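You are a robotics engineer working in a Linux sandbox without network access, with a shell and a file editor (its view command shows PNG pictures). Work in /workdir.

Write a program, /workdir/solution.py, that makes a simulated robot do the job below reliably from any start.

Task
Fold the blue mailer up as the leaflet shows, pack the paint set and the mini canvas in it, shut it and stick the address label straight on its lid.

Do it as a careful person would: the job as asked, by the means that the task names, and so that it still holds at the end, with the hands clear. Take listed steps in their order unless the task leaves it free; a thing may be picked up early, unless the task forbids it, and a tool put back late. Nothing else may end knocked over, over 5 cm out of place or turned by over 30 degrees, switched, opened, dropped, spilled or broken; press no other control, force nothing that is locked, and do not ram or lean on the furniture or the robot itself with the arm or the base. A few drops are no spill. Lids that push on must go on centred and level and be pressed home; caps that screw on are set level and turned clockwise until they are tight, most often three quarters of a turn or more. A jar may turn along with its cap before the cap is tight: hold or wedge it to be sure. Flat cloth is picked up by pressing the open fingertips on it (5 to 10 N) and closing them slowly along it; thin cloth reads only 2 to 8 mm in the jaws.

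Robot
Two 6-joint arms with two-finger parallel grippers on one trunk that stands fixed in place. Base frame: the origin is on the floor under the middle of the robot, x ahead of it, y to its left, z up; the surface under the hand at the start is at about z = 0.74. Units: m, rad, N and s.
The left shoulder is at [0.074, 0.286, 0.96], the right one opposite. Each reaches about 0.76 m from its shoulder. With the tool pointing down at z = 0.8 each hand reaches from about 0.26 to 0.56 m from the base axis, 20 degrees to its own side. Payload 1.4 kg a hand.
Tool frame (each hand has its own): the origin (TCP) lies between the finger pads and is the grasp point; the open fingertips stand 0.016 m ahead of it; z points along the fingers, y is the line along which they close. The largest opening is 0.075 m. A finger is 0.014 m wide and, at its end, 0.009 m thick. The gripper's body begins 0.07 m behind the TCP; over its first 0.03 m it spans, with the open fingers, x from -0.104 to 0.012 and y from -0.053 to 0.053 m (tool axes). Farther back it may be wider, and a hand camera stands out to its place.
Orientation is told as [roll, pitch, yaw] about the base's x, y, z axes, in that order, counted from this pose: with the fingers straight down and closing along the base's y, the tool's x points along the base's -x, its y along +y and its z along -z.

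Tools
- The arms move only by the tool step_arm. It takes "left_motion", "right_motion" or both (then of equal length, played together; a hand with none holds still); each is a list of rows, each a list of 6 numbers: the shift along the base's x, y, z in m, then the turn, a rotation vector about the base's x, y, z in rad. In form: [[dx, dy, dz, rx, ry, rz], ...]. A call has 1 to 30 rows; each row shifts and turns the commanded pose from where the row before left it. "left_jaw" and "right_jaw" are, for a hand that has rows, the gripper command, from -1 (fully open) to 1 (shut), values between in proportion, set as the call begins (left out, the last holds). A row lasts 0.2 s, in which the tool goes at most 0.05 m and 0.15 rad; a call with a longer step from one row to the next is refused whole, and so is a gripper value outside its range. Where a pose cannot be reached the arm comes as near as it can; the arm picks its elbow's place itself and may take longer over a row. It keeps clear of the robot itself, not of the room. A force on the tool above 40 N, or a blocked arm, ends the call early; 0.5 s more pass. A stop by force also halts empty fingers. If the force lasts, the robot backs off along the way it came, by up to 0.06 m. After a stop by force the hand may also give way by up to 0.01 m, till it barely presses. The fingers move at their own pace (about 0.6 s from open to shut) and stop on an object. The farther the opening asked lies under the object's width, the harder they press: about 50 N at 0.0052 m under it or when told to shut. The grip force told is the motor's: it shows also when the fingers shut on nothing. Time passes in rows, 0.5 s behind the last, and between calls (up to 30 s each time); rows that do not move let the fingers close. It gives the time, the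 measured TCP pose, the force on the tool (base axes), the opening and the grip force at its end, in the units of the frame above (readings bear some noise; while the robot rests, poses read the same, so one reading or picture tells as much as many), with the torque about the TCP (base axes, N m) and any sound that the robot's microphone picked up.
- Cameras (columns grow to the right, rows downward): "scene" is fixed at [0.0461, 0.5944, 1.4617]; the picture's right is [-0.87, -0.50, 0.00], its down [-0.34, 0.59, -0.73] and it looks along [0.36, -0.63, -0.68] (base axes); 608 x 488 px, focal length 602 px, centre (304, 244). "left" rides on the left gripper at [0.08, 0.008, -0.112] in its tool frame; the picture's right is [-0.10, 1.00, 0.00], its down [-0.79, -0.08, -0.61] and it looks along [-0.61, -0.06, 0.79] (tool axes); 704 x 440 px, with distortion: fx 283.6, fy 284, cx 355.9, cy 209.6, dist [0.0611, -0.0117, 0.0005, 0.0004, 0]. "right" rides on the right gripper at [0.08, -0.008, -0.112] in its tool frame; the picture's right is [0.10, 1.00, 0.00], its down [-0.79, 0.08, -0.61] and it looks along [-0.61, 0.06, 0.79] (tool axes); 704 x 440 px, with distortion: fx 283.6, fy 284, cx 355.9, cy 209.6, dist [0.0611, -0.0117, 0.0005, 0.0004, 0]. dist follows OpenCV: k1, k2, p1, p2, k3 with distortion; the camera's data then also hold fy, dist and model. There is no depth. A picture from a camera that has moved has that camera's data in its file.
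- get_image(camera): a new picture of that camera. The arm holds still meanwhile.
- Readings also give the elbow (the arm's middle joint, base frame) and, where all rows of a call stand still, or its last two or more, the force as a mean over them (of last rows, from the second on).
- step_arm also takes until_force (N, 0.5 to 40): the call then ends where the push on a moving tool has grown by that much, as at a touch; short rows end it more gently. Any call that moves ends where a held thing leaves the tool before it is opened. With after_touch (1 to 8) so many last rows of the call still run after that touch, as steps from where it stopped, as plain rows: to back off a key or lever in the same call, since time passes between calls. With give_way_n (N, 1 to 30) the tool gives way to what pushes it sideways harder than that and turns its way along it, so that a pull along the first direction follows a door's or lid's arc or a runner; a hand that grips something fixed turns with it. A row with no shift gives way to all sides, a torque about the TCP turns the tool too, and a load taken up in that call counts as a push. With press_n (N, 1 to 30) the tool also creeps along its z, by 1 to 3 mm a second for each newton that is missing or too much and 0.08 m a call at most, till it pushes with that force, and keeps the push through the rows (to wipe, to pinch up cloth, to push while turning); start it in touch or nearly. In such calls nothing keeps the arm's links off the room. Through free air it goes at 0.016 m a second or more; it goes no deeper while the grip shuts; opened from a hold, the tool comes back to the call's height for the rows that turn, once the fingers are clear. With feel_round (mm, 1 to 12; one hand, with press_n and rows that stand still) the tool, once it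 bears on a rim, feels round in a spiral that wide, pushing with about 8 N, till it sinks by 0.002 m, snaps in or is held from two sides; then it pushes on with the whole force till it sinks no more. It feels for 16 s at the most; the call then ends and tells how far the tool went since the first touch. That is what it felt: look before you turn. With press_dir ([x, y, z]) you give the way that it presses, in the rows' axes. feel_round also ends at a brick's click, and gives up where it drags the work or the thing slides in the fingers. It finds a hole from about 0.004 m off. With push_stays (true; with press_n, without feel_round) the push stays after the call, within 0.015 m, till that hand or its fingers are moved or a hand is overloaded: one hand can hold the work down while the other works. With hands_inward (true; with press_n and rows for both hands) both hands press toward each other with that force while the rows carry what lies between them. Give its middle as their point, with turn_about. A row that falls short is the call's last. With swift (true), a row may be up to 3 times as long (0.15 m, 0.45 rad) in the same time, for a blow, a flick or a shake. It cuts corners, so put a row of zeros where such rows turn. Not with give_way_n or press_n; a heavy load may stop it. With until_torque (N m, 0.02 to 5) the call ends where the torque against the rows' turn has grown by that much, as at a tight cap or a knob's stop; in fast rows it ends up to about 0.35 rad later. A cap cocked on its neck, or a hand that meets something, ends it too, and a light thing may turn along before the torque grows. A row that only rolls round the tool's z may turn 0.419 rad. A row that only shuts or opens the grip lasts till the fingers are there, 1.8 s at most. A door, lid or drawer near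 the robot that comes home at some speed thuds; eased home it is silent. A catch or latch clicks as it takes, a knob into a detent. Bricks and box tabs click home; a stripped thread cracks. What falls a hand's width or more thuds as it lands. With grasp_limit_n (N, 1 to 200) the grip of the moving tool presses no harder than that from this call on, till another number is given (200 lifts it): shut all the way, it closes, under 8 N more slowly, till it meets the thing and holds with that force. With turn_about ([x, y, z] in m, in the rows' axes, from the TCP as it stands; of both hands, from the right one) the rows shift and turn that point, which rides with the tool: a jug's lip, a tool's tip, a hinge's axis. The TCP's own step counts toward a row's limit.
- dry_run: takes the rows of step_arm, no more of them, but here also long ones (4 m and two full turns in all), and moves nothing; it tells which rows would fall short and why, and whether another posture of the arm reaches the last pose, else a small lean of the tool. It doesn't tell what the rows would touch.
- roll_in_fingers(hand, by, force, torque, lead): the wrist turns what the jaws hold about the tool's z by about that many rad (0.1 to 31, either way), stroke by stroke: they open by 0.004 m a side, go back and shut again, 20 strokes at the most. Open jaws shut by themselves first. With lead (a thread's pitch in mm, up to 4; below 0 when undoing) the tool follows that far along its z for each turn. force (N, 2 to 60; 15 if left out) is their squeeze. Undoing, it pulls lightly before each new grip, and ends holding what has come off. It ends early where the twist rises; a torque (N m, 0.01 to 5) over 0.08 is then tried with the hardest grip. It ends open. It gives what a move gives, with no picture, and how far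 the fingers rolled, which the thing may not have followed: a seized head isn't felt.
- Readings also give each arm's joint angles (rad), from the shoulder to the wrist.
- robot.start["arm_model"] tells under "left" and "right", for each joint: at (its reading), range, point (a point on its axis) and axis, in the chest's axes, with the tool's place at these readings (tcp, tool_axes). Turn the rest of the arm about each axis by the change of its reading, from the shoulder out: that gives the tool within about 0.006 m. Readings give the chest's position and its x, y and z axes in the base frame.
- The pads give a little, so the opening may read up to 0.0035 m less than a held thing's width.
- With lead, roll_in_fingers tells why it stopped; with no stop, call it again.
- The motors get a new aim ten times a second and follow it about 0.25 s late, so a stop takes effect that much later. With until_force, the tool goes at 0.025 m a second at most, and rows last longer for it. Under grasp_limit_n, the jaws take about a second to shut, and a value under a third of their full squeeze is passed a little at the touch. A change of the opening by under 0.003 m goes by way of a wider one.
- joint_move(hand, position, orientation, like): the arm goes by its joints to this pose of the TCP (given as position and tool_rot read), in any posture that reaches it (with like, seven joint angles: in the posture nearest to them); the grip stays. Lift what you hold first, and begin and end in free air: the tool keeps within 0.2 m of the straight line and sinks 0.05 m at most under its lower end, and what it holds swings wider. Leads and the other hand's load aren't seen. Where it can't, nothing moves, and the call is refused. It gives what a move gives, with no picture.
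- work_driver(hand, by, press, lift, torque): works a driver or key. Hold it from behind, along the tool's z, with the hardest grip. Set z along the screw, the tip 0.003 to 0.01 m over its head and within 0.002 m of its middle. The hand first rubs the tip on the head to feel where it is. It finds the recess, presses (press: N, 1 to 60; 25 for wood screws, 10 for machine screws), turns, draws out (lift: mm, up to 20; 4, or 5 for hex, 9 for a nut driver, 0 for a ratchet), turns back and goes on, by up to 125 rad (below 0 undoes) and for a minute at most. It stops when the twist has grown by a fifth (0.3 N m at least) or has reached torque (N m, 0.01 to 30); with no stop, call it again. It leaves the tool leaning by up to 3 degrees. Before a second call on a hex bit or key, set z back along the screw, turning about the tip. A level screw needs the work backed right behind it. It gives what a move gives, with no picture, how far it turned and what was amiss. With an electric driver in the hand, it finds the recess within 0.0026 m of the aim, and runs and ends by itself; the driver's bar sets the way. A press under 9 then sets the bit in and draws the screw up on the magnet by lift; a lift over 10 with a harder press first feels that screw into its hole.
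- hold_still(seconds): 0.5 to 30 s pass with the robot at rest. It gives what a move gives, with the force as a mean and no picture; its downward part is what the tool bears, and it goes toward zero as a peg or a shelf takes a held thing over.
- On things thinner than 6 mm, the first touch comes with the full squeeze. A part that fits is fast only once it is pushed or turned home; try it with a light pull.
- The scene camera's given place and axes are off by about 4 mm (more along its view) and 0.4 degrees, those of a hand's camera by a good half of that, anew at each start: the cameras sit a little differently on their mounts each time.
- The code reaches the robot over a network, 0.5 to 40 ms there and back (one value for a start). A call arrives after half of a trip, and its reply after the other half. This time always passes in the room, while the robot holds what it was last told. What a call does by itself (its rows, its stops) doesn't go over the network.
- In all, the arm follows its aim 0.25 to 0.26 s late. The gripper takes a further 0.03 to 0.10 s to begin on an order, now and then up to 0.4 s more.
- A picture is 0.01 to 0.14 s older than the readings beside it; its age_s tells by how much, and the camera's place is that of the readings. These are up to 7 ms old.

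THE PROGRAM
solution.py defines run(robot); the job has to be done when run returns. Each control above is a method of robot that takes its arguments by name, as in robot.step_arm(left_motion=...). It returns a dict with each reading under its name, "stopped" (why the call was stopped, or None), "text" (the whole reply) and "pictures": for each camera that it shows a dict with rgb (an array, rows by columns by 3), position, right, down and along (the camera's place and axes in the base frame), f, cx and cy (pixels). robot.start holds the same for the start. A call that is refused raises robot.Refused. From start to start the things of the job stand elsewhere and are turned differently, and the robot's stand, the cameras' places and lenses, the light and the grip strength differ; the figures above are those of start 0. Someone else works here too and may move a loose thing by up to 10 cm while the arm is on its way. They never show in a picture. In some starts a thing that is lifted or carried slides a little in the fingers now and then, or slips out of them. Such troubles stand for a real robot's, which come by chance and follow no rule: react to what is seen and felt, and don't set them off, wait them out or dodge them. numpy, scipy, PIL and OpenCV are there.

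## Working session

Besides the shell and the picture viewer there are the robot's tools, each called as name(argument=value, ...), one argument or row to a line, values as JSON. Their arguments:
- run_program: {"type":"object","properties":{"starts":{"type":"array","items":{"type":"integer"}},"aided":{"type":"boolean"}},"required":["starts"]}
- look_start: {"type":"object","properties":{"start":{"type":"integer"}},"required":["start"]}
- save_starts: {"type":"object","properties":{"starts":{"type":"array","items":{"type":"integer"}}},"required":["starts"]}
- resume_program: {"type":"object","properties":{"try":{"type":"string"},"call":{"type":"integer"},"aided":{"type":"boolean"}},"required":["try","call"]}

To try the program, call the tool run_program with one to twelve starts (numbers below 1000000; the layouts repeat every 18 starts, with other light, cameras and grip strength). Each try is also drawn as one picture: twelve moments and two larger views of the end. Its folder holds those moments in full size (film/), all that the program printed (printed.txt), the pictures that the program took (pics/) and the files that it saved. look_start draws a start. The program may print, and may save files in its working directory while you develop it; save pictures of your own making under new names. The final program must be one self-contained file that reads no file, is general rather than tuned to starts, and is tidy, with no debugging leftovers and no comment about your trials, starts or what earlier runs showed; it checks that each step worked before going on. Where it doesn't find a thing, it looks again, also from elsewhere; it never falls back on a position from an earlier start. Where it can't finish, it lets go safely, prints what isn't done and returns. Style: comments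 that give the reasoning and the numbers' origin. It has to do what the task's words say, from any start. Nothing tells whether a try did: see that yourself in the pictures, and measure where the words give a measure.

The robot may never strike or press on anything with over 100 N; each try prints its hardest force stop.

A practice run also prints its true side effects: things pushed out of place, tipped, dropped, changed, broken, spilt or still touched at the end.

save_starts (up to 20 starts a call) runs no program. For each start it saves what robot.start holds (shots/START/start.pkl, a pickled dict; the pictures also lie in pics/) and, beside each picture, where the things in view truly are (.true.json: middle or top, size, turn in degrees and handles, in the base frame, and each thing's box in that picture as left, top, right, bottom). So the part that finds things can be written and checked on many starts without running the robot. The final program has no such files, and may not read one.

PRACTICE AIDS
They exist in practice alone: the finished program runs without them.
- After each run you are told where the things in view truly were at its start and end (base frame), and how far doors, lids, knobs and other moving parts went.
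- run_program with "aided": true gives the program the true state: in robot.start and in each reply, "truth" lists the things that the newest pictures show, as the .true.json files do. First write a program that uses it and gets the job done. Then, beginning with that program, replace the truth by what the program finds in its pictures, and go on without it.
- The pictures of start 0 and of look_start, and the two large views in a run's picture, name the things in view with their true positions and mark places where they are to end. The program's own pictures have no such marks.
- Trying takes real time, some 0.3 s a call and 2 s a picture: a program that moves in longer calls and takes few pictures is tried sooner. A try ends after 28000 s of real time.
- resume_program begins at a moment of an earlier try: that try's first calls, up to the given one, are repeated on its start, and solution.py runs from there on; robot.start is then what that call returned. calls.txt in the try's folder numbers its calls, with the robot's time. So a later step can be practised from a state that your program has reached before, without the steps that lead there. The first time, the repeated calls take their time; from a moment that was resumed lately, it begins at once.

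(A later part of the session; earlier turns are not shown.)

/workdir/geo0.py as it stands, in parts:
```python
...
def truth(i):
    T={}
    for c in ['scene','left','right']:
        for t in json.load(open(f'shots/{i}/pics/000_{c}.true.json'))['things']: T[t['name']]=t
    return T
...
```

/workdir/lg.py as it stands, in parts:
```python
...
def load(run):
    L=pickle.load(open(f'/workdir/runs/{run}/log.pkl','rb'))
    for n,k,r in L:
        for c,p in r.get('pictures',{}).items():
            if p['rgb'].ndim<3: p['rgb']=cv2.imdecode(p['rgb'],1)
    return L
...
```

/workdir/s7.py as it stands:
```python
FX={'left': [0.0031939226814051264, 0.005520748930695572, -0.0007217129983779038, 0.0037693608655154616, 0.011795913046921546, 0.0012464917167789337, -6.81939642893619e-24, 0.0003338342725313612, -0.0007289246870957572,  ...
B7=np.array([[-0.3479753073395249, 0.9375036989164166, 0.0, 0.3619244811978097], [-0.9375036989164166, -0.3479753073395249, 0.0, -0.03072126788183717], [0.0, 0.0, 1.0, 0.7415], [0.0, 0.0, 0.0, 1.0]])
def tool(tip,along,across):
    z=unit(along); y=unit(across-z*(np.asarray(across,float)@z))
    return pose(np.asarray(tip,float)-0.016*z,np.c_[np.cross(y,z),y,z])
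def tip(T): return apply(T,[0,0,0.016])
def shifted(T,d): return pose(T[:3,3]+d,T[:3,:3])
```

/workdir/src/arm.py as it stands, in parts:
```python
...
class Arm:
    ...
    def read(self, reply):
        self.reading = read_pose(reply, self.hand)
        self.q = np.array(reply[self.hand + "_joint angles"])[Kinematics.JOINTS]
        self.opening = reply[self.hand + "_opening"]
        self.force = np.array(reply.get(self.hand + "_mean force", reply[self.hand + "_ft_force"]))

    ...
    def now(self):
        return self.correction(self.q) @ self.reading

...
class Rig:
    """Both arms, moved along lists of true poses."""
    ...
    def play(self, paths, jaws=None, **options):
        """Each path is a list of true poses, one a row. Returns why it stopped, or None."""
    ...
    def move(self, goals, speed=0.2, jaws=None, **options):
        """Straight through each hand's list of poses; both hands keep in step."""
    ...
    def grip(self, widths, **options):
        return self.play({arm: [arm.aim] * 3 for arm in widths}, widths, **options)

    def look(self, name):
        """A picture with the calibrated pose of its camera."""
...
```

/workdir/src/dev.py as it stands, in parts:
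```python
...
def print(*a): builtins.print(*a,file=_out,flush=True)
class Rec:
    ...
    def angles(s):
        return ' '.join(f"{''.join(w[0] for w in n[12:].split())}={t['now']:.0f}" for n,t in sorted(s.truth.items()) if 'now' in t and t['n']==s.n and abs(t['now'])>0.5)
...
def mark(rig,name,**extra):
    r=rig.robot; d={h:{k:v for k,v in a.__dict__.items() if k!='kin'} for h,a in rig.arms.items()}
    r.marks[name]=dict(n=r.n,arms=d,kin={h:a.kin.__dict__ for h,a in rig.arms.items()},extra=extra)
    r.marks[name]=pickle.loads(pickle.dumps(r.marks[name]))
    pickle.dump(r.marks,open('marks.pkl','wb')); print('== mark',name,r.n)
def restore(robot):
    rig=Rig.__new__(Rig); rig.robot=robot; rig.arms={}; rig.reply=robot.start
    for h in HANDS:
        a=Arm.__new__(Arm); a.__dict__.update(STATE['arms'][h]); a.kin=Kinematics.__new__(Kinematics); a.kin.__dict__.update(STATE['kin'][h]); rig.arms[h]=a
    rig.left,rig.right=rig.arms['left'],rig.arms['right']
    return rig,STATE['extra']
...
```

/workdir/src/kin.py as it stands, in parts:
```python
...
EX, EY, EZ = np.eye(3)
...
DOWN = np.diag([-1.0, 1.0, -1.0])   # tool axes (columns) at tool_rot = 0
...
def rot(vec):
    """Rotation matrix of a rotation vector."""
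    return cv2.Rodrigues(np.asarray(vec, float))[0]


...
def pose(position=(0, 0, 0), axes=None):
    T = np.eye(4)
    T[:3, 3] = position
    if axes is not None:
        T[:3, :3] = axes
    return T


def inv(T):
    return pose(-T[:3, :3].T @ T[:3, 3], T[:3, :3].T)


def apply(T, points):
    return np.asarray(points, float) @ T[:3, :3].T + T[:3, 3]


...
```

```bash
cd /workdir; cat src/arm.py src/blank.py src/dev.py build.py s7.py mock.py
```

```text
class Trouble(Exception):
    """A step that didn't work."""


class Arm:
    """One arm: its readings, its command, and the calibration that turns readings into true poses."""
    # Calibration: joint offsets, sag per N m of weight, shift and tilt of the shoulder, camera mount.
    SPREAD = np.r_[np.radians([2, 2, 2, 3, 2, 2]), np.radians([0.001, 0.06, 0.1, 0.25, 0.25, 0.5]),
                   0.015, 0.008, 0.008, np.radians([0.3, 0.7]), [0.002] * 3, np.radians([0.25] * 3)]
    USUAL = np.r_[np.zeros(6), np.radians([0, 0.02, 0.03, 0.45, 0.4, 0.5]), np.zeros(11)]

    def __init__(self, start, hand):
        self.hand = hand
        self.side = 1 if hand == "left" else -1
        self.kin = Kinematics(start, hand)
        self.fix = self.USUAL.copy()
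        self.command = read_pose(start, hand)
        self.read(start)
        self.mount = inv(self.reading) @ Camera(start["pictures"][hand]).T
        self.aim = self.now()

    def read(self, reply):
        self.reading = read_pose(reply, self.hand)
        self.q = np.array(reply[self.hand + "_joint angles"])[Kinematics.JOINTS]
        self.opening = reply[self.hand + "_opening"]
        self.force = np.array(reply.get(self.hand + "_mean force", reply[self.hand + "_ft_force"]))

    def weight(self, q):
        """The tool's pose by the readings and the torque of the arm's own weight at each joint."""
        T, p, a = self.kin.forward(q)
        # Rough masses: their scale is absorbed by the fitted sag.
        masses = np.array([0, 1.4, 1.0, 0.45, 0.4, 0.7])
        centres = np.array([p[0], (p[1] + p[2]) / 2, (p[2] + p[3]) / 2, p[4], p[5], apply(T, [-0.04, 0, -0.09])])
        beyond = np.cumsum(masses[::-1])[::-1]
        moment = np.cumsum((masses[:, None] * centres)[::-1], 0)[::-1] - beyond[:, None] * p
        return T, 9.81 * (moment[:, 0] * a[:, 1] - moment[:, 1] * a[:, 0])

    def correction(self, q, fix=None, weight=None):
        """The true tool pose is this times the pose that is read at q."""
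        fix = self.fix if fix is None else fix
        T, torque = self.weight(q) if weight is None else weight
        bent = self.kin.forward(q + fix[:6] + fix[6:12] * torque)[0]
        shoulder = self.kin.points[0]
        tilt = rot([fix[15], fix[16], 0])
        return pose(shoulder - tilt @ shoulder + fix[12:15], tilt) @ bent @ inv(T)

    def lens(self, fix=None):
        fix = self.fix if fix is None else fix
        return self.mount @ pose(fix[17:20], rot(fix[20:23]))

    def now(self):
        return self.correction(self.q) @ self.reading

    def solve(self, target, q):
        """The command and the joint angles (None if there are none) that give a true pose."""
        command = target
        for _ in range(3):
            command = inv(self.correction(q)) @ target
            q = self.kin.inverse(command, q)
            if q is None:
                break
        return command, q


class Rig:
    """Both arms, moved along lists of true poses."""

    def __init__(self, robot):
        self.robot = robot
        self.arms = {h: Arm(robot.start, h) for h in HANDS}
        self.left, self.right = self.arms["left"], self.arms["right"]
        self.reply = robot.start

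    def call(self, **arguments):
        self.reply = self.robot.step_arm(**arguments)
        for arm in self.arms.values():
            arm.read(self.reply)
        return self.reply

    def play(self, paths, jaws=None, **options):
        """Each path is a list of true poses, one a row. Returns why it stopped, or None."""
        count = max(len(p) for p in paths.values())
        rows, commands = {}, {}
        for arm, path in paths.items():
            q, last = arm.q, arm.command
            rows[arm], commands[arm] = [], []
            for target in list(path) + [path[-1]] * (count - len(path)):
                command, found = arm.solve(target, q)
                if arm.kin.margin(found) < 0:
                    raise Trouble(f"the {arm.hand} hand can't reach {np.round(target[:3, 3], 3)} {found}")
                q = found
                rows[arm].append(np.r_[command[:3, 3] - last[:3, 3],
                                       rotvec(command[:3, :3] @ last[:3, :3].T)].tolist())
                commands[arm].append(command)
                last = command
        for first in range(0, count, 30):
            arguments = {arm.hand + "_motion": r[first:first + 30] for arm, r in rows.items()}
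            arguments.update({arm.hand + "_jaw": jaw(w) for arm, w in (jaws or {}).items()})
            reply = self.call(**arguments, **options)
            last = min(first + 30, count) - 1
            for arm, path in paths.items():
                arm.command, arm.aim = commands[arm][last], path[min(last, len(path) - 1)]
            if reply["stopped"]:
                for arm in paths:
                    arm.command, arm.aim = arm.reading, arm.now()
                return reply["stopped"]
            if "out of reach" in reply["text"]:
                raise Trouble(next(l for l in reply["text"].splitlines() if "out of reach" in l))
        return None

    def move(self, goals, speed=0.2, jaws=None, **options):
        """Straight through each hand's list of poses; both hands keep in step."""
        goals = {a: g if isinstance(g, list) else [g] for a, g in goals.items()}
        paths = {arm: [] for arm in goals}
        last = {arm: arm.aim for arm in goals}
        for k in range(max(len(g) for g in goals.values())):
            ends = {arm: g[min(k, len(g) - 1)] for arm, g in goals.items()}
            count = max(steps(last[arm], ends[arm], speed) for arm in goals)
            for arm in goals:
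                paths[arm] += [between(last[arm], ends[arm], (i + 1) / count) for i in range(count)]
            last = ends
        return self.play(paths, jaws, **options)

    def grip(self, widths, **options):
        return self.play({arm: [arm.aim] * 3 for arm in widths}, widths, **options)

    def look(self, name):
        """A picture with the calibrated pose of its camera."""
        camera = Camera(self.robot.get_image(camera=name)["pictures"][name])
        if name in self.arms:
            arm = self.arms[name]
            camera.arm, camera.q, camera.reading = arm, arm.q, arm.reading
            camera.T = arm.now() @ arm.lens()
        return camera


def jaw(width):
    return float(np.clip(1 - 2 * width / 0.075, -1, 1))


def steps(A, B, speed):
    """Rows from A to B; a row lasts 0.2 s and may hold 0.05 m and 0.15 rad."""
    shift = np.linalg.norm(B[:3, 3] - A[:3, 3])
    turn = np.linalg.norm(rotvec(B[:3, :3] @ A[:3, :3].T))
    return max(1, math.ceil(shift / min(0.2 * speed, 0.045)), math.ceil(turn / min(0.135, 2 * speed)))


TABLE = 0.740
CARD = 0.003
# The right half of the blank's outline (mm): x along the floor, y towards the lid.
HALF_OUTLINE = np.array([
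    (0, -98), (7, -101), (10, -108.2), (85, -108.2), (88, -105.6), (105.6, -104.4), (131, -89.8), (131, -55),
    (128, -52), (131, -50.3), (149.4, -50.3), (149.4, -46), (154, -46), (212, -43), (212, -9), (215, -7),
    (215, 7), (212, 9), (212, 43), (154, 46), (149.4, 46), (149.4, 50.3), (131, 50.3), (128, 52), (131, 55),
    (131, 89.8), (105.6, 104.4), (88, 105.6), (85, 108.2), (79, 109.5), (90, 113.2), (103, 121.2), (116, 134.3),
    (128, 150), (128, 177.4), (79.8, 195.4), (79.4, 202.5), (73.6, 203), (73.7, 235), (71, 243), (66.3, 249.3),
    (59.6, 253.5), (52, 255.3), (0, 255.3)]) / 1000
OUTLINE = np.vstack([HALF_OUTLINE, (HALF_OUTLINE * [-1, 1])[-2:0:-1]])


def edge_points(polygon, step=0.004, shortest=0.012):
    """Points along a counter-clockwise polygon, clear of its corners, and their outward normals."""
    points, normals = [], []
    for a, b in zip(polygon, np.roll(polygon, -1, 0)):
        length = np.linalg.norm(b - a)
        if length >= shortest:
            t = (b - a) / length
            for s in np.linspace(0.003, length - 0.003, int((length - 0.006) / step) + 1):
                points.append([*(a + t * s), 0])
                normals.append([t[1], -t[0], 0])
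    return np.array(points), np.array(normals)


RIM, RIM_NORMALS = edge_points(OUTLINE)


def match_rim(camera, T, blank, reach):
    """Where the flat blank's rim shows against the table, up to reach pixels from where it is expected.

    Gives the rim's points (blank frame), the pixels found and the direction in which each was sought.
    """
    normals = RIM_NORMALS @ blank[:3, :3].T
    # Where the cut face is turned to the camera, its lower edge borders on the table.
    facing = ((T[:3, 3] - apply(blank, RIM)) * normals).sum(1) > 0
    local = RIM + np.where(facing, -CARD / 2, CARD / 2)[:, None] * EZ
    points = apply(blank, local)
    p = camera.project(points, T)
    t = camera.project(points + 0.001 * np.cross(EZ, normals), T) - p
    n = np.c_[t[:, 1], -t[:, 0]]
    n /= np.linalg.norm(n, axis=1)[:, None] + 1e-9
    n *= np.sign(((camera.project(points + 0.001 * normals, T) - p) * n).sum(1))[:, None]
    s = np.arange(-reach - 4, reach + 4.01, 0.5)
    pixels = p[:, None] + s[None, :, None] * n[:, None]
    blue, chroma = sample(camera.blue, pixels), sample(camera.chroma, pixels)
    good = (blue[:, :-16] > 0.22) & (blue[:, 16:] < -0.03) & camera.inside(pixels[:, 8:-8], 4)
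    drop = (chroma[:, 6:-10] - chroma[:, 10:-6]) * good
    best = np.argmax(drop * (1 - 0.3 * np.abs(s[8:-8]) / reach), 1)
    ok = good[np.arange(len(best)), best]
    window = best[:, None] + np.arange(2, 15)
    weight = np.maximum(-np.diff(np.take_along_axis(chroma, window, 1)), 0) ** 2
    offset = (weight * (s[window][:, :-1] + 0.25)).sum(1) / (weight.sum(1) + 1e-6)
    return local[ok], (p + offset[:, None] * n)[ok], n[ok]


import pickle,base64,builtins,traceback
np.set_printoptions(precision=2,suppress=True,linewidth=200)
_out=open('out.txt','w')
def print(*a): builtins.print(*a,file=_out,flush=True)
class Rec:
    """development only: records all replies"""
    def __init__(s, robot):
        s.r=robot; s.start=robot.start; s.Refused=robot.Refused; s.log=[('start',{},robot.start)]; s.n=N0; s.truth={}; s.marks={}
        s.see(robot.start)
    def see(s,r):
        for t in r.get('truth',[]): s.truth[t['name']]=dict(t,n=s.n)
    def __getattr__(s,name):
        f=getattr(s.r,name)
        def g(**k):
            s.n+=1; r=f(**k); s.see(r)
            rr=dict(r,n=s.n)
            if 'pictures' in rr:
                rr['pictures']={c:dict(p,rgb=cv2.imencode('.png',np.asarray(p['rgb']))[1]) for c,p in rr['pictures'].items()}
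            s.log.append((name,k,rr)); return r
        return g
    def angles(s):
        return ' '.join(f"{''.join(w[0] for w in n[12:].split())}={t['now']:.0f}" for n,t in sorted(s.truth.items()) if 'now' in t and t['n']==s.n and abs(t['now'])>0.5)
    def save(s): pickle.dump(s.log,open('log.pkl','wb'))
def mark(rig,name,**extra):
    r=rig.robot; d={h:{k:v for k,v in a.__dict__.items() if k!='kin'} for h,a in rig.arms.items()}
    r.marks[name]=dict(n=r.n,arms=d,kin={h:a.kin.__dict__ for h,a in rig.arms.items()},extra=extra)
    r.marks[name]=pickle.loads(pickle.dumps(r.marks[name]))
    pickle.dump(r.marks,open('marks.pkl','wb')); print('== mark',name,r.n)
def restore(robot):
    rig=Rig.__new__(Rig); rig.robot=robot; rig.arms={}; rig.reply=robot.start
    for h in HANDS:
        a=Arm.__new__(Arm); a.__dict__.update(STATE['arms'][h]); a.kin=Kinematics.__new__(Kinematics); a.kin.__dict__.update(STATE['kin'][h]); rig.arms[h]=a
    rig.left,rig.right=rig.arms['left'],rig.arms['right']
    return rig,STATE['extra']
def run(robot):
    rec=Rec(robot)
    try: main(rec)
    except Exception: print(traceback.format_exc()); builtins.print('EXC')
    finally: rec.save()
import sys,pickle,base64
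# build.py exp.py [run mark]
mods=[l.strip() for l in open('src/ORDER')]
s=''.join(open(f'src/{m}.py').read() for m in mods)
s+='\nN0=0\nSTATE=None\n'+open('src/dev.py').read()
if len(sys.argv)>2:
    m=pickle.load(open(f'runs/{sys.argv[2]}/marks.pkl','rb'))[sys.argv[3]]
    s+=f"\nSTATE=pickle.loads(base64.b64decode({base64.b64encode(pickle.dumps(m))!r}))\nN0={m['n']}\n"
    print('resume',sys.argv[2],m['n'])
s+=open(sys.argv[1]).read()
compile(s,'solution.py','exec')
open('solution.py','w').write(s)
FX={'left': [0.0031939226814051264, 0.005520748930695572, -0.0007217129983779038, 0.0037693608655154616, 0.011795913046921546, 0.0012464917167789337, -6.81939642893619e-24, 0.0003338342725313612, -0.0007289246870957572, 0.009613797318983834, 0.00523830553751081, 0.015132180193819738, 0.0019136163167680685, 0.0009633416846136549, -0.002920703369966577, -0.002029651855192533, -0.006246046913691363, -0.0003960665444661947, -0.0012531884957928527, -0.004931315171555832, -0.0038433918000482016, 0.0015920820711503771, 0.0013903112229186052], 'right': [0.008085414200067162, 0.01305503738102871, 0.007809333076129468, 0.019089398342632007, 0.02764233498859015, 0.04874775488929355, 7.801640406967373e-25, 0.00025735108215454506, -0.0005073711249460912, 0.007932123701035887, 0.011162342310623234, 0.008514697715312144, 0.0064602431358578615, -0.002270348902909022, -0.0035977916729681343, 0.006949881744362793, -0.019029149944857545, -0.0015565884287505717, 0.00010363090156824853, -0.00017570160667196422, 0.0007415263246275763, -0.004014189546769209, -0.0005544681207400862]}
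B7=np.array([[-0.3479753073395249, 0.9375036989164166, 0.0, 0.3619244811978097], [-0.9375036989164166, -0.3479753073395249, 0.0, -0.03072126788183717], [0.0, 0.0, 1.0, 0.7415], [0.0, 0.0, 0.0, 1.0]])

def tool(tip,along,across):
    z=unit(along); y=unit(across-z*(np.asarray(across,float)@z))
    return pose(np.asarray(tip,float)-0.016*z,np.c_[np.cross(y,z),y,z])
def tip(T): return apply(T,[0,0,0.016])
def shifted(T,d): return pose(T[:3,3]+d,T[:3,:3])
"""kinematic stand-in: python3 mock.py START  (runs solution.py in a scratch dir)"""
import sys,os,pickle,numpy as np
src=open('/workdir/solution.py').read()
st=pickle.load(open(f'/workdir/shots/{sys.argv[1]}/start.pkl','rb'))
os.makedirs('/tmp/mock',exist_ok=True); os.chdir('/tmp/mock')
g={'__name__':'sol'}; exec(compile(src,'solution.py','exec'),g)
from scipy.spatial.transform import Rotation
class M:
    class Refused(Exception): pass
    def __init__(s):
        s.start=dict(st,truth=[dict(name='blue mailer',centre=[0,0,0],yaw=0,tilt=0)]); s.K={h:g['Kinematics'](st,h) for h in g['HANDS']}
        s.T={h:g['read_pose'](st,h) for h in s.K}; s.q={h:s.K[h].at for h in s.K}; s.w={h:0.075 for h in s.K}; s.t=0
        if g.get('STATE'):
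            for h in s.K: a=g['STATE']['arms'][h]; s.T[h]=a['command']; s.q[h]=a['q']; s.w[h]=a['opening']
    def rep(s):
        r={'stopped':None,'text':'','t':s.t}
        for h in s.K:
            r[h+'_position']=s.T[h][:3,3].tolist(); r[h+'_tool_rot']=Rotation.from_matrix(s.T[h][:3,:3]@g['DOWN']).as_euler('xyz').tolist()
            r[h+'_joint angles']=np.insert(s.q[h],2,0).tolist(); r[h+'_opening']=s.w[h]; r[h+'_ft_force']=[0,0,0]; r[h+'_gripper_force']=0; r[h+'_wrist_torque']=[0,0,0]
        return r
    def step_arm(s,**k):
        for h in s.K:
            for row in k.get(h+'_motion',[]):
                row=np.array(row)
                if np.linalg.norm(row[:3])>0.05 or np.linalg.norm(row[3:])>0.15: raise s.Refused(str(row))
                s.T[h]=g['pose'](s.T[h][:3,3]+row[:3],g['rot'](row[3:])@s.T[h][:3,:3]); s.q[h]=s.K[h].inverse(s.T[h],s.q[h])
            if h+'_jaw' in k: s.w[h]=(1-k[h+'_jaw'])/2*0.075
        s.t+=0.5+0.2*max(len(k.get(h+'_motion',[])) for h in s.K)
        return s.rep()
    def hold_still(s,seconds): s.t+=seconds; return s.rep()
    def get_image(s,camera): return {'pictures':{camera:st['pictures'][camera]},'stopped':None}
g['run'](M()); o=open('out.txt').read().splitlines(); print('\n'.join(o[-int(sys.argv[2]) if len(sys.argv)>2 else -4:]))
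```

View /workdir/start0/pics/000_scene.png

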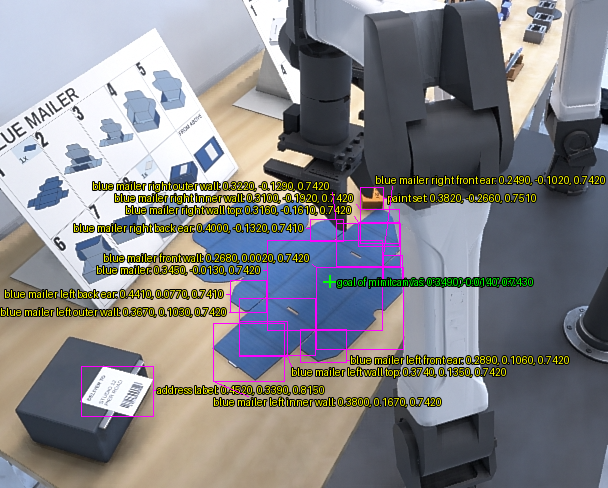

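```bash
cd /workdir; cat exp6.py; cat exp7.py; cat runs/011_start7/out.txt | head -60; python3 -c "
import json;d=json.load(open('shots/7/pics/'+[f for f in __import__('os').listdir('shots/7/pics') if 'scene.true' in f][0]))
for t in (d if isinstance(d,list) else d['things']): print(t)" | cut -c1-260
```

```text
FX={'left': [0.0031939226814051264, 0.005520748930695572, -0.0007217129983779038, 0.0037693608655154616, 0.011795913046921546, 0.0012464917167789337, -6.81939642893619e-24, 0.0003338342725313612, -0.0007289246870957572, 0.009613797318983834, 0.00523830553751081, 0.015132180193819738, 0.0019136163167680685, 0.0009633416846136549, -0.002920703369966577, -0.002029651855192533, -0.006246046913691363, -0.0003960665444661947, -0.0012531884957928527, -0.004931315171555832, -0.0038433918000482016, 0.0015920820711503771, 0.0013903112229186052], 'right': [0.008085414200067162, 0.01305503738102871, 0.007809333076129468, 0.019089398342632007, 0.02764233498859015, 0.04874775488929355, 7.801640406967373e-25, 0.00025735108215454506, -0.0005073711249460912, 0.007932123701035887, 0.011162342310623234, 0.008514697715312144, 0.0064602431358578615, -0.002270348902909022, -0.0035977916729681343, 0.006949881744362793, -0.019029149944857545, -0.0015565884287505717, 0.00010363090156824853, -0.00017570160667196422, 0.0007415263246275763, -0.004014189546769209, -0.0005544681207400862]}
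B7=np.array([[-0.3479753073395249, 0.9375036989164166, 0.0, 0.3619244811978097], [-0.9375036989164166, -0.3479753073395249, 0.0, -0.03072126788183717], [0.0, 0.0, 1.0, 0.7415], [0.0, 0.0, 0.0, 1.0]])

def tool(tip,along,across):
    z=unit(along); y=unit(across-z*(np.asarray(across,float)@z))
    return pose(np.asarray(tip,float)-0.016*z,np.c_[np.cross(y,z),y,z])
def tip(T): return apply(T,[0,0,0.016])
def shifted(T,d): return pose(T[:3,3]+d,T[:3,:3])
def main(robot):
    rig=Rig(robot); L,R=rig.left,rig.right
    for h,a in rig.arms.items(): a.fix=np.array(FX[h]); a.aim=a.now()
    B=B7.copy(); B[2,3]=0.74
    def bt(p,z,y): return B@tool(np.array(p)/1000,z,np.array(y,float))
    def st(a): return apply(inv(B),tip(a.now()))*1000, a.force@B[:3,:3]
    def show(t):
        rig.look('scene'); m=robot.truth['blue mailer']; print(t,*st(R),st(L)[1],robot.angles(),m['centre'],m['yaw'],m['tilt'])
    hz=[0.3,0,-1]; y=(-1,0,0)
    def lift(u,z,lean=3):
        l=np.radians(lean); zz=np.array([-np.sin(l),0,-np.cos(l)]); yy=np.array([-np.cos(l),0,np.sin(l)])
        return bt(np.array([u,25,z])+37.5*yy,zz,yy)
    rig.move({L:bt((0,10,60),hz,y),R:lift(222,50)},jaws={L:0,R:0.075})
    rig.move({L:bt((0,10,-7),hz,y),R:lift(222,-4.5)},speed=0.05); show('down')
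    mark(rig,'a')
    for u in (212,208,204):
        rig.move({R:[lift(u,-4.5)]*3},speed=0.02); show(u)
    for a in (3,6,10,15,20,25,30,35,40,45):
        r=124-8; t=np.radians(a)
        rig.move({R:[lift(88+r*np.cos(t),-2.5+r*np.sin(t))]*3},speed=0.03); show(a)
        if a>5 and not robot.angles(): break
    rig.look('right')
    rig.move({R:lift(230,80)},speed=0.05); show('off')
    for k in (2,5,20):
        robot.hold_still(seconds=k); show(('wait',k))
FX={'left': [0.0031939226814051264, 0.005520748930695572, -0.0007217129983779038, 0.0037693608655154616, 0.011795913046921546, 0.0012464917167789337, -6.81939642893619e-24, 0.0003338342725313612, -0.0007289246870957572, 0.009613797318983834, 0.00523830553751081, 0.015132180193819738, 0.0019136163167680685, 0.0009633416846136549, -0.002920703369966577, -0.002029651855192533, -0.006246046913691363, -0.0003960665444661947, -0.0012531884957928527, -0.004931315171555832, -0.0038433918000482016, 0.0015920820711503771, 0.0013903112229186052], 'right': [0.008085414200067162, 0.01305503738102871, 0.007809333076129468, 0.019089398342632007, 0.02764233498859015, 0.04874775488929355, 7.801640406967373e-25, 0.00025735108215454506, -0.0005073711249460912, 0.007932123701035887, 0.011162342310623234, 0.008514697715312144, 0.0064602431358578615, -0.002270348902909022, -0.0035977916729681343, 0.006949881744362793, -0.019029149944857545, -0.0015565884287505717, 0.00010363090156824853, -0.00017570160667196422, 0.0007415263246275763, -0.004014189546769209, -0.0005544681207400862]}
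B7=np.array([[-0.3479753073395249, 0.9375036989164166, 0.0, 0.3619244811978097], [-0.9375036989164166, -0.3479753073395249, 0.0, -0.03072126788183717], [0.0, 0.0, 1.0, 0.7415], [0.0, 0.0, 0.0, 1.0]])

def tool(tip,along,across):
    z=unit(along); y=unit(across-z*(np.asarray(across,float)@z))
    return pose(np.asarray(tip,float)-0.016*z,np.c_[np.cross(y,z),y,z])
def tip(T): return apply(T,[0,0,0.016])
def shifted(T,d): return pose(T[:3,3]+d,T[:3,:3])
def main(robot):
    rig=Rig(robot); L,R=rig.left,rig.right
    for h,a in rig.arms.items(): a.fix=np.array(FX[h]); a.aim=a.now()
    def touch(P,Rm,z0=0.003):
        T=tool(P,Rm@-EZ,Rm@EY)
        rig.move({R:shifted(T,EZ*0.03)}); rig.move({R:[shifted(T,EZ*(z0+0.006))]*3},speed=0.05); D=[]; f0=R.force[2]
        for k in range(12):
            rig.move({R:[shifted(T,EZ*(z0-0.0015*k))]*3},speed=0.03)
            D.append(((tip(R.now())-P)[2]*1000,R.force[2]-f0))
            if D[-1][1]>9: break
        rig.move({R:shifted(T,EZ*0.03)})
        D=np.array(D); return D[D[:,1]>1.5].round(1).tolist()
    P=np.array([0.36,-0.31,0.74])
    rig.move({R:pose([0.33,-0.33,0.85],DOWN)},jaws={R:0})
    for ang in (0,10,-10,20,-20,35,-35,50,-50):
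        print('x',ang,touch(P,rot(EX*np.radians(ang)),0.008*abs(np.sin(np.radians(ang)))-0.001))
    for ang in (10,-10,20,-20,30,-30):
        print('y',ang,touch(P,rot(EY*np.radians(ang)),0.008*abs(np.sin(np.radians(ang)))-0.001))
    C=np.array([0.409,-0.436,0.757]); Rm=rot(EZ*np.radians(106))
    Rm=rot(EZ*np.radians(16))
    print('canvas',touch(C,Rm,0))
    Rm=rot(EZ*np.radians(106))
    T=tool(C,-EZ,Rm@EY)
    rig.move({R:shifted(T,EZ*0.03)},jaws={R:0.065})
    for d in (-12,-9,-7.5,-6.5,-5.5,-4.5,-3.5,-2.5):
        rig.move({R:[shifted(T,EZ*-0.014)]*2+[shifted(T,EZ*d/1000)]*3},speed=0.03)
        rig.play({R:[R.aim]*12},{R:0},grasp_limit_n=8)
        print('pinch',((tip(R.now())-C)*1000)[2].round(1),R.opening,rig.reply['right_gripper_force'])
        w=R.opening
        rig.grip({R:0.065},grasp_limit_n=200)
        if w<0.04: break
    rig.move({R:shifted(T,EZ*0.05)})
down [184.76  25.25  -0.64] [ 1.24 -1.03  5.7 ] [-0.39  2.2   9.4 ]  [0.362, -0.031, 0.741] -110.0 0
== mark a 3
212 [179.34  24.    -0.71] [ 4.36 -2.01  4.66] [-1.29  1.11 10.25]  [0.362, -0.031, 0.741] -110.0 0
208 [176.38  23.48  -0.91] [ 4.23 -1.69  4.56] [-1.11  0.98 10.12]  [0.362, -0.031, 0.741] -110.0 0
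204 [173.6   23.09  -0.7 ] [ 6.44 -0.97  7.78] [-1.29  1.21 10.44]  [0.362, -0.031, 0.741] -110.0 0
3 [170.64  23.28   3.74] [ 0.65  0.98 -2.46] [-1.7   0.72 10.18] row=1 [0.362, -0.031, 0.741] -110.0 0
6 [167.76  25.91   9.78] [-0.01  0.72 -2.52] [-1.44  1.01 10.29] row=1 [0.362, -0.031, 0.741] -110.0 0
10 [166.97  26.08  18.15] [ 0.08  0.76 -2.89] [-1.52  0.52 10.1 ] row=1 [0.362, -0.031, 0.741] -110.0 0
15 [164.73  25.39  27.72] [ 0.1   1.05 -2.9 ] [-1.83  0.87 10.48] row=1 [0.362, -0.031, 0.741] -110.0 0
20 [161.47  26.83  37.79] [ 0.3   0.71 -2.92] [-1.7   0.79 10.38] row=1 [0.362, -0.031, 0.741] -110.0 0
25 [156.61  26.64  46.74] [ 1.19 -0.17 -1.6 ] [-1.59  0.41 10.13] row=1 [0.362, -0.031, 0.741] -110.0 0
30 [151.13  26.17  54.7 ] [ 0.56 -0.09 -2.22] [-1.98  0.73 10.58] row=1 [0.362, -0.031, 0.741] -110.0 0
35 [146.65  24.99  63.98] [ 0.37  0.75 -2.74] [-1.77  0.39 10.51] row=1 [0.362, -0.031, 0.741] -110.0 0
40 [140.36  24.63  72.44] [-0.01  0.92 -2.87] [-1.4   0.93  9.99] row=1 [0.362, -0.031, 0.741] -110.0 0
45 [134.01  25.57  79.6 ] [ 0.3   0.41 -2.1 ] [-1.66  0.77 10.39] row=1 [0.362, -0.031, 0.741] -110.0 0
off [193.14  24.98  80.39] [-2.42  4.22 -0.4 ] [-2.24 -0.3  11.1 ] row=1 [0.362, -0.031, 0.741] -110.0 0
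('wait', 2) [193.14  24.98  80.39] [-2.42  4.22 -0.4 ] [-2.24 -0.3  11.1 ] row=1 [0.362, -0.031, 0.741] -110.0 0
('wait', 5) [193.14  24.98  80.39] [-2.42  4.22 -0.4 ] [-2.24 -0.3  11.1 ] row=1 [0.362, -0.031, 0.741] -110.0 0
('wait', 20) [193.14  24.98  80.39] [-2.42  4.22 -0.4 ] [-2.24 -0.3  11.1 ] row=1 [0.362, -0.031, 0.741] -110.0 0
{'name': 'blue mailer', 'centre': [0.362, -0.031, 0.741], 'size': [0.176, 0.098, 0.003], 'yaw': -110.0, 'tilt': 0, 'foot_top_z': [0.74, 0.743], 'box': [257, 246, 345, 307]}
{'name': 'paint set', 'centre': [0.493, -0.265, 0.75], 'size': [0.11, 0.038, 0.018], 'yaw': 102.0, 'tilt': 2, 'foot_top_z': [0.74, 0.761], 'box': [370, 190, 422, 221]}
{'name': 'blue mailer inside', 'top': [0.366, -0.032, 0.743], 'size': [0.132, 0.071], 'yaw': -110.0}
{'name': 'mini canvas', 'centre': [0.409, -0.436, 0.748], 'size': [0.076, 0.051, 0.017], 'yaw': 106.0, 'tilt': 0, 'foot_top_z': [0.74, 0.757], 'box': [456, 215, 498, 249]}
{'name': 'address label', 'centre': [0.53, 0.19, 0.815], 'size': [0.054, 0.07, 0.0], 'yaw': -84.0, 'tilt': 0, 'foot_top_z': [0.815, 0.816], 'box': [173, 190, 204, 226]}
{'name': 'easel cheek', 'centre': [0.381, -0.558, 0.827], 'size': [0.005, 0.088, 0.162], 'yaw': -90.0, 'tilt': 0, 'foot_top_z': [0.746, 0.908], 'box': [528, 208, 569, 255]}
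{'name': 'easel cheek', 'centre': [0.381, -0.6, 0.827], 'size': [0.005, 0.088, 0.162], 'yaw': -90.0, 'tilt': 0, 'foot_top_z': [0.746, 0.908], 'box': [547, 205, 589, 252]}
{'name': 'cross bar', 'centre': [0.38, -0.642, 0.764], 'size': [0.124, 0.005, 0.03], 'yaw': 0.0, 'tilt': 0, 'foot_top_z': [0.749, 0.779], 'box': [564, 202, 583, 259]}
{'name': 'easel parts holder', 'centre': [0.38, -0.6, 0.749], 'size': [0.12, 0.14, 0.018], 'yaw': -90.0, 'tilt': 0, 'foot_top_z': [0.74, 0.758], 'box': [516, 201, 583, 269]}
{'name': 'easel foot', 'centre': [0.375, -0.785, 0.752], 'size': [0.15, 0.13, 0.023], 'yaw': -90.0, 'tilt': 0, 'foot_top_z': [0.74, 0.763], 'box': [590, 200, 608, 259]}
{'name': 'blue mailer left inner wall', 'centre': [0.425, 0.141, 0.741], 'handles': [[0.433, 0.161, 0.741]], 'moves': 'turns', 'axis': [0.94, -0.35, 0.0], 'pivot': [0.416, 0.114, 0.741], 'now': 0.0, 'shut_open': [90.0, 0.0], 'box': [204, 237, 239, 281]}
{'name': 'blue mailer left front ear', 'centre': [0.327, 0.096, 0.741], 'handles': [[0.336, 0.109, 0.741]], 'moves': 'turns', 'axis': [0.94, -0.35, 0.0], 'pivot': [0.317, 0.076, 0.741], 'now': -0.0, 'shut_open': [90.0, 0.0], 'box': [235, 287, 258, 315]}
{'name': 'blue mailer left wall top', 'centre': [0.414, 0.111, 0.741], 'moves': 'turns', 'axis': [0.94, -0.35, 0.0], 'pivot': [0.413, 0.107, 0.741], 'now': 0.0, 'shut_open': [90.0, 0.0], 'box': [229, 242, 242, 282]}
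{'name': 'label feeder', 'centre': [0.577, 0.194, 0.777], 'size': [0.12, 0.118, 0.075], 'yaw': -84.0, 'tilt': 0, 'foot_top_z': [0.74, 0.815], 'box': [154, 157, 221, 223]}
{'name': 'blue mailer left outer wall', 'centre': [0.403, 0.08, 0.741], 'moves': 'turns', 'axis': [0.94, -0.35, 0.0], 'pivot': [0.393, 0.052, 0.741], 'now': -0.0, 'shut_open': [90.0, 0.0], 'box': [231, 240, 268, 289]}
{'name': 'blue mailer right inner wall', 'centre': [0.298, -0.202, 0.741], 'handles': [[0.291, -0.222, 0.741]], 'moves': 'turns', 'axis': [-0.94, 0.35, 0.0], 'pivot': [0.308, -0.175, 0.741], 'now': -0.0, 'shut_open': [90.0, 0.0], 'box': [365, 271, 398, 316]}
```

```bash
cd /workdir; cat > e8.py <<'EOF'
def main(robot):
    rig=Rig(robot); L,R=rig.left,rig.right
    for h,a in rig.arms.items(): a.fix=np.array(FX[h]); a.aim=a.now()
    rig.move({R:pose([0.33,-0.33,0.85],DOWN),L:pose([0.25,0.42,1.0],DOWN)},jaws={R:0})
    d=rot(EZ*np.radians(106))@EX
    C=np.array([0.409,-0.436,0.757])+0.012*d; Rm=rot(EZ*np.radians(-74))
    T=tool(C,-EZ,Rm@EY)
    rig.move({R:shifted(T,EZ*0.03)}); rig.move({R:[shifted(T,EZ*0.005)]*3},speed=0.05); f0=R.force[2]
    for k in range(10):
        rig.move({R:[shifted(T,EZ*(-0.0015*k))]*3},speed=0.03)
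        print('touch',(tip(R.now())-C)*1000,R.force[2]-f0)
        if R.force[2]-f0>9: break
    rig.move({R:shifted(T,EZ*0.02)}); rig.grip({R:0.065})
    for lim in (4,12):
      for d in (-12,-8,-7,-6,-5,-4,-3,-2):
        rig.move({R:[shifted(T,EZ*-0.014)]*2+[shifted(T,EZ*d/1000)]*3},speed=0.03)
        z0=((tip(R.now())-C)*1000)[2].round(1)
        rig.play({R:[R.aim]*12},{R:0},grasp_limit_n=lim)
        print('pinch',lim,z0,((tip(R.now())-C)*1000)[2].round(1),R.opening,rig.reply['right_gripper_force'])
        w=R.opening
        rig.grip({R:0.065},grasp_limit_n=200)
        if w<0.04: break
    rig.move({R:shifted(T,EZ*0.08)})
    rig.move({R:pose([0.28,-0.36,0.95],DOWN)})
    B=B7.copy(); B[2,3]=0.74
    def bt(p,z,y): return B@tool(np.array(p)/1000,z,np.array(y,float))
    def st(a): return apply(inv(B),tip(a.now()))*1000, a.force@B[:3,:3]
    def show(t,a):
        rig.look('scene'); m=robot.truth['blue mailer']; print(t,*st(a),a.opening,robot.angles(),m['centre'],m['yaw'],m['tilt'])
    mark(rig,'a')
    # left wing, edge to edge
    lean=np.array([0.3,0,-1]) 
    y=np.array([-0.09,1,0.])
    for lim in (3,6,12):
        rig.move({L:bt((-114,156,40),lean,y)},jaws={L:0.075})
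        rig.move({L:[bt((-114,156,-4),lean,y)]*3},speed=0.05); show('down',L)
        rig.play({L:[L.aim]*12},{L:0},grasp_limit_n=lim); show(('shut',lim),L)
        for z in (2,8,20):
            rig.move({L:[bt((-114,156,z),lean,y)]*3},speed=0.03); show(z,L)
        rig.look('left')
        rig.move({L:[bt((-114,156,0),lean,y)]*3},speed=0.03)
        rig.grip({L:0.075},grasp_limit_n=200)
EOF
cat s7.py e8.py > exp8.py; python3 build.py exp8.py; python3 mock.py 7 3
```

```text
EXC
    raise Trouble(f"the {arm.hand} hand can't reach {np.round(target[:3, 3], 3)} {found}")
sol.Trouble: the left hand can't reach [0.53 0.05 0.81] None
```

```bash
cd /workdir; python3 - <<'EOF'
s=open('e8.py').read()
s=s.replace("""    mark(rig,'a')
""","""    rig.move({R:bt((0,10,40),-EZ,(0,1,0))},jaws={R:0.075})
    rig.move({R:[bt((0,10,-4),-EZ,(0,1,0))]*3},speed=0.05); show('press',R)
    rig.move({R:[shifted(R.aim,[-0.075,0.0,0])]*3},speed=0.08); show('dragged',R)
    rig.move({R:shifted(R.aim,[0.003,0,0.08])}); rig.move({R:pose([0.28,-0.36,0.95],DOWN)}); show('off',R)
    m=robot.truth['blue mailer']
    if m['centre'][0]==0: m=dict(centre=[0.29,-0.03,0],yaw=-110)
    B=pose([*m['centre'][:2],0.74],rot(EZ*np.radians(m['yaw'])))
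    mark(rig,'a',B=B)
""").replace("lean=np.array([0.3,0,-1])","lean=np.array([0.0,0,-1])")
open('e8.py','w').write(s)
EOF
cat s7.py e8.py > exp8.py; python3 build.py exp8.py; python3 mock.py 7 3
```

```text
EXC
    raise Trouble(f"the {arm.hand} hand can't reach {np.round(target[:3, 3], 3)} {found}")
sol.Trouble: the right hand can't reach [ 0.36 -0.08  0.82] [0.55 0.44 1.96 0.72 1.54 2.18]
```

```bash
cd /workdir; sed -i 's/-EZ,(0,1,0))/-EZ,(1,0,0))/g; s/-EZ,(1,0,0))/-EZ,(-1,0,0))/g' e8.py; cat s7.py e8.py > exp8.py; python3 build.py exp8.py; python3 mock.py 7 3
```

```text
2 [-114.  156.    2.] [0. 0. 0.] 0.0  [0, 0, 0] 0 0
8 [-114.  156.    8.] [0. 0. 0.] 0.0  [0, 0, 0] 0 0
20 [-114.  156.   20.] [0. 0. 0.] 0.0  [0, 0, 0] 0 0
```

run_program(
  starts=[7],
  aided=true,
)

```text
start 7: the program ran to its end; ended at 145 s after 68 calls; force stops 0; side effects: none; picture: runs/013_start7/film.png
truly, at the start (base frame, m): blue mailer middle [0.362, -0.031, 0.741], turned -110.0 degrees; paint set middle [0.493, -0.265, 0.75], turned 102.0 degrees; blue mailer inside top [0.366, -0.032, 0.743], turned -110.0 degrees; mini canvas middle [0.409, -0.436, 0.748], turned 106.0 degrees; address label middle [0.53, 0.19, 0.815], turned -84.0 degrees; easel cheek middle [0.381, -0.558, 0.827], turned -90.0 degrees; easel cheek middle [0.381, -0.6, 0.827], turned -90.0 degrees; cross bar middle [0.38, -0.642, 0.764], turned 0.0 degrees; easel parts holder middle [0.38, -0.6, 0.749], turned -90.0 degrees; easel foot middle [0.375, -0.785, 0.752], turned -90.0 degrees; blue mailer left inner wall middle [0.425, 0.141, 0.741], turned to 0.0 degrees (shut 90.0, open 0.0); blue mailer left front ear middle [0.327, 0.096, 0.741], turned to -0.0 degrees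 (shut 90.0, open 0.0); blue mailer left wall top middle [0.414, 0.111, 0.741], turned to 0.0 degrees (shut 90.0, open 0.0); label feeder middle [0.577, 0.194, 0.777], turned -84.0 degrees; blue mailer left outer wall middle [0.403, 0.08, 0.741], turned to -0.0 degrees (shut 90.0, open 0.0); blue mailer right inner wall middle [0.298, -0.202, 0.741], turned to -0.0 degrees (shut 90.0, open 0.0)
truly, at the end (base frame, m): blue mailer middle [0.331, -0.026, 0.742], turned -111.0 degrees; paint set middle [0.491, -0.265, 0.749], turned 104.0 degrees; blue mailer inside top [0.335, -0.028, 0.743], turned -111.0 degrees; mini canvas middle [0.415, -0.437, 0.748], turned 106.0 degrees; address label middle [0.53, 0.19, 0.815], turned -84.0 degrees; blue mailer right inner wall middle [0.266, -0.197, 0.742], turned to -0.0 degrees (shut 90.0, open 0.0); easel cheek middle [0.381, -0.558, 0.827], turned -90.0 degrees; blue mailer right wall top middle [0.277, -0.167, 0.742], turned to -0.0 degrees (shut 90.0, open 0.0); easel cheek middle [0.381, -0.6, 0.827], turned -90.0 degrees; blue mailer right outer wall middle [0.289, -0.137, 0.742], turned to 0.2 degrees (shut 90.0, open 0.0); blue mailer right back ear middle [0.365, -0.153, 0.742], turned to 0.2 degrees (shut 90.0, open 0.0); blue mailer right lid wing middle [0.441, -0.174, 0.742], turned to 0.0 degrees (shut 90.0, open 0.0); easel parts holder middle [0.38, -0.6, 0.749], turned -90.0 degrees; blue mailer right front ear middle [0.221, -0.098, 0.742], turned to 0.0 degrees (shut 90.0, open 0.0); cross bar middle [0.38, -0.642, 0.764], turned 0.0 degrees; blue mailer back wall middle [0.404, -0.054, 0.742], turned to 0.0 degrees (shut 90.0, open 0.0)
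truly, parts that move: blue mailer left inner wall turns from 90 (shut) to 0 (open) degrees: 0 at the start, 0 to 0 on the way, 0 at the end; blue mailer left front ear turns from 90 (shut) to 0 (open) degrees: -0 at the start, -0 to -0 on the way, 0 at the end; blue mailer left wall top turns from 90 (shut) to 0 (open) degrees: 0 at the start, 0 to 0 on the way, -0 at the end; blue mailer left outer wall turns from 90 (shut) to 0 (open) degrees: -0 at the start, -0 to 0.1 on the way, 0.1 at the end; blue mailer right inner wall turns from 90 (shut) to 0 (open) degrees: -0 at the start, -0 to -0 on the way, -0 at the end; blue mailer right wall top turns from 90 (shut) to 0 (open) degrees: -0 at the start, -0 to -0 on the way, -0 at the end; blue mailer right back ear turns from 90 (shut) to 0 (open) degrees: 0 at the start, 0 to 0.2 on the way, 0.2 at the end; blue mailer right outer wall turns from 90 (shut) to 0 (open) degrees: -0 at the start, -0 to 0.3 on the way, 0.2 at the end
EXC
```

```bash
cd /workdir; cat runs/$(ls runs | tail -1)/out.txt; ls runs/$(ls runs | tail -1)/pics | tail -8
```

```text
touch [0.48 1.22 1.51] -0.56
touch [0.17 0.57 0.21] -0.18999999999999995
touch [ 0.08  0.58 -0.78] -0.43999999999999995
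touch [-0.06  0.51 -2.78] -1.02
touch [ 0.08  1.01 -3.89] 1.4699999999999998
touch [-0.16  0.75 -4.27] 5.16
touch [-0.24  0.84 -4.37] 5.91
touch [-0.24  1.03 -4.87] 9.59
pinch 4 -12.4 -12.4 0.0503 7.1
pinch 4 -9.2 -9.3 0.0506 7.5
pinch 4 -8.1 -7.9 0.0506 7.5
pinch 4 -7.1 -7.1 0.0503 6.3
pinch 4 -6.5 -6.0 0.0508 5.8
pinch 4 -5.5 -5.4 0.0505 6.8
pinch 4 -4.8 -3.7 0.0506 5.8
pinch 4 -3.3 -2.7 0.009 0.1
pinch 12 -12.2 -12.2 0.0502 15.5
pinch 12 -9.9 -8.6 0.0502 14.7
pinch 12 -9.1 -8.2 0.0506 7.3
pinch 12 -7.5 -7.0 0.0501 14.9
pinch 12 -6.8 -5.3 0.0499 14.5
pinch 12 -4.9 -4.7 0.0502 11.6
pinch 12 -3.6 -3.0 0.0 3.7
press [-0.35  9.93  0.72] [ 1.09 -0.15  7.44] 0.075  [0.362, -0.031, 0.741] -110.0 0
dragged [ 11.17 -35.16   1.15] [-2.42  8.58 18.75] 0.0744  [0.334, -0.026, 0.741] -111.0 0
off [340.21  38.58 194.31] [-0.75 -0.28 -1.7 ] 0.075  [0.331, -0.026, 0.742] -111.0 0
== mark a 68
Traceback (most recent call last):
  File "solution.py", line 400, in run
    try: main(rec)
         ~~~~^^^^^
  File "solution.py", line 452, in main
    rig.move({L:bt((-114,156,40),lean,y)},jaws={L:0.075})
    ~~~~~~~~^^^^^^^^^^^^^^^^^^^^^^^^^^^^^^^^^^^^^^^^^^^^^
  File "solution.py", line 278, in move
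    return self.play(paths, jaws, **options)
           ~~~~~~~~~^^^^^^^^^^^^^^^^^^^^^^^^
  File "solution.py", line 246, in play
    raise Trouble(f"the {arm.hand} hand can't reach {np.round(target[:3, 3], 3)} {found}")
<run_path>.Trouble: the left hand can't reach [0.52 0.03 0.8 ] None

000_scene.json
000_scene.png
082_scene.json
082_scene.png
084_scene.json
084_scene.png
087_scene.json
087_scene.png
```

```bash
cd /workdir; cat >> s7.py <<'EOF'
class X:
    """experiment helper"""
    def __init__(s,rig,B): s.rig=rig; s.B=B
    def bt(s,p,z,y): return s.B@tool(np.array(p,float)/1000,np.array(z,float),np.array(y,float))
    def st(s,a):
        T=inv(s.B)@a.now(); return tip(T)*1000, np.degrees(T[:2,2]).round(1), (a.force@s.B[:3,:3]).round(1), round(a.opening*1000,1)
    def show(s,t,*arms):
        r=s.rig.robot; s.rig.look('scene'); m=r.truth['blue mailer']
        print(t,*[v for a in arms for v in s.st(a)],r.angles(),m['centre'],m['yaw'],m['tilt'],'' if m['n']==r.n else 'OLD')
    def update(s):
        m=s.rig.robot.truth['blue mailer']
        if m['centre'][0]: 
            yaw=np.radians(m['yaw']); 
            if np.cos(yaw)*s.B[0,0]+np.sin(yaw)*s.B[1,0]<0: yaw+=np.pi
            s.B=pose([*m['centre'][:2],0.74],rot(EZ*yaw))
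        return m['centre'][0]!=0
EOF
cat > e9.py <<'EOF'
def main(robot):
    rig,ex=restore(robot); L,R=rig.left,rig.right
    x=X(rig,ex['B']); bt,show=x.bt,x.show
    for z,dx in ((-2,-0.03),(-2,-0.03)):
        rig.move({R:bt((0,40,30),-EZ,-EX)},jaws={R:0.075})
        rig.move({R:[bt((0,40,z),-EZ,-EX)]*3},speed=0.05); show('press',R); rig.look('right')
        rig.move({R:[shifted(R.aim,[dx,0.0,0])]*3},speed=0.05); show('dragged',R); rig.look('right')
        rig.move({R:shifted(R.aim,[0.003,0,0.03])}); show('off',R)
        if not x.update(): x.B[0,3]-=0.02
    rig.move({R:pose([0.28,-0.36,0.95],DOWN)})
    mark(rig,'a',B=x.B)
    lean=-EZ
    y=np.array([-0.09,1,0.])
    for lim in (3,8,20):
        rig.move({L:bt((-114,156,25),lean,y)},jaws={L:0.075})
        rig.move({L:[bt((-114,156,-5),lean,y)]*3},speed=0.05); show('down',L)
        rig.play({L:[L.aim]*12},{L:0},grasp_limit_n=lim); show(('shut',lim),L)
        for z in (2,8,20):
            rig.move({L:[bt((-114,156,z),lean,y)]*3},speed=0.03); show(z,L)
        rig.look('left')
        rig.move({L:[bt((-114,156,0),lean,y)]*3},speed=0.03)
        rig.grip({L:0.075},grasp_limit_n=200); show('open',L); x.update()
EOF
cat s7.py e9.py > exp9.py; python3 build.py exp9.py 013_start7 a; python3 mock.py 7 3
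```

```text
resume 013_start7 68
8 [-114.  156.    8.] [0. 0.] [0. 0. 0.] 0.0  [0, 0, 0] 0 0 OLD
20 [-114.  156.   20.] [0. 0.] [0. 0. 0.] 0.0  [0, 0, 0] 0 0 OLD
open [-114.  156.    0.] [ 0. -0.] [0. 0. 0.] 75.0  [0, 0, 0] 0 0 OLD
```

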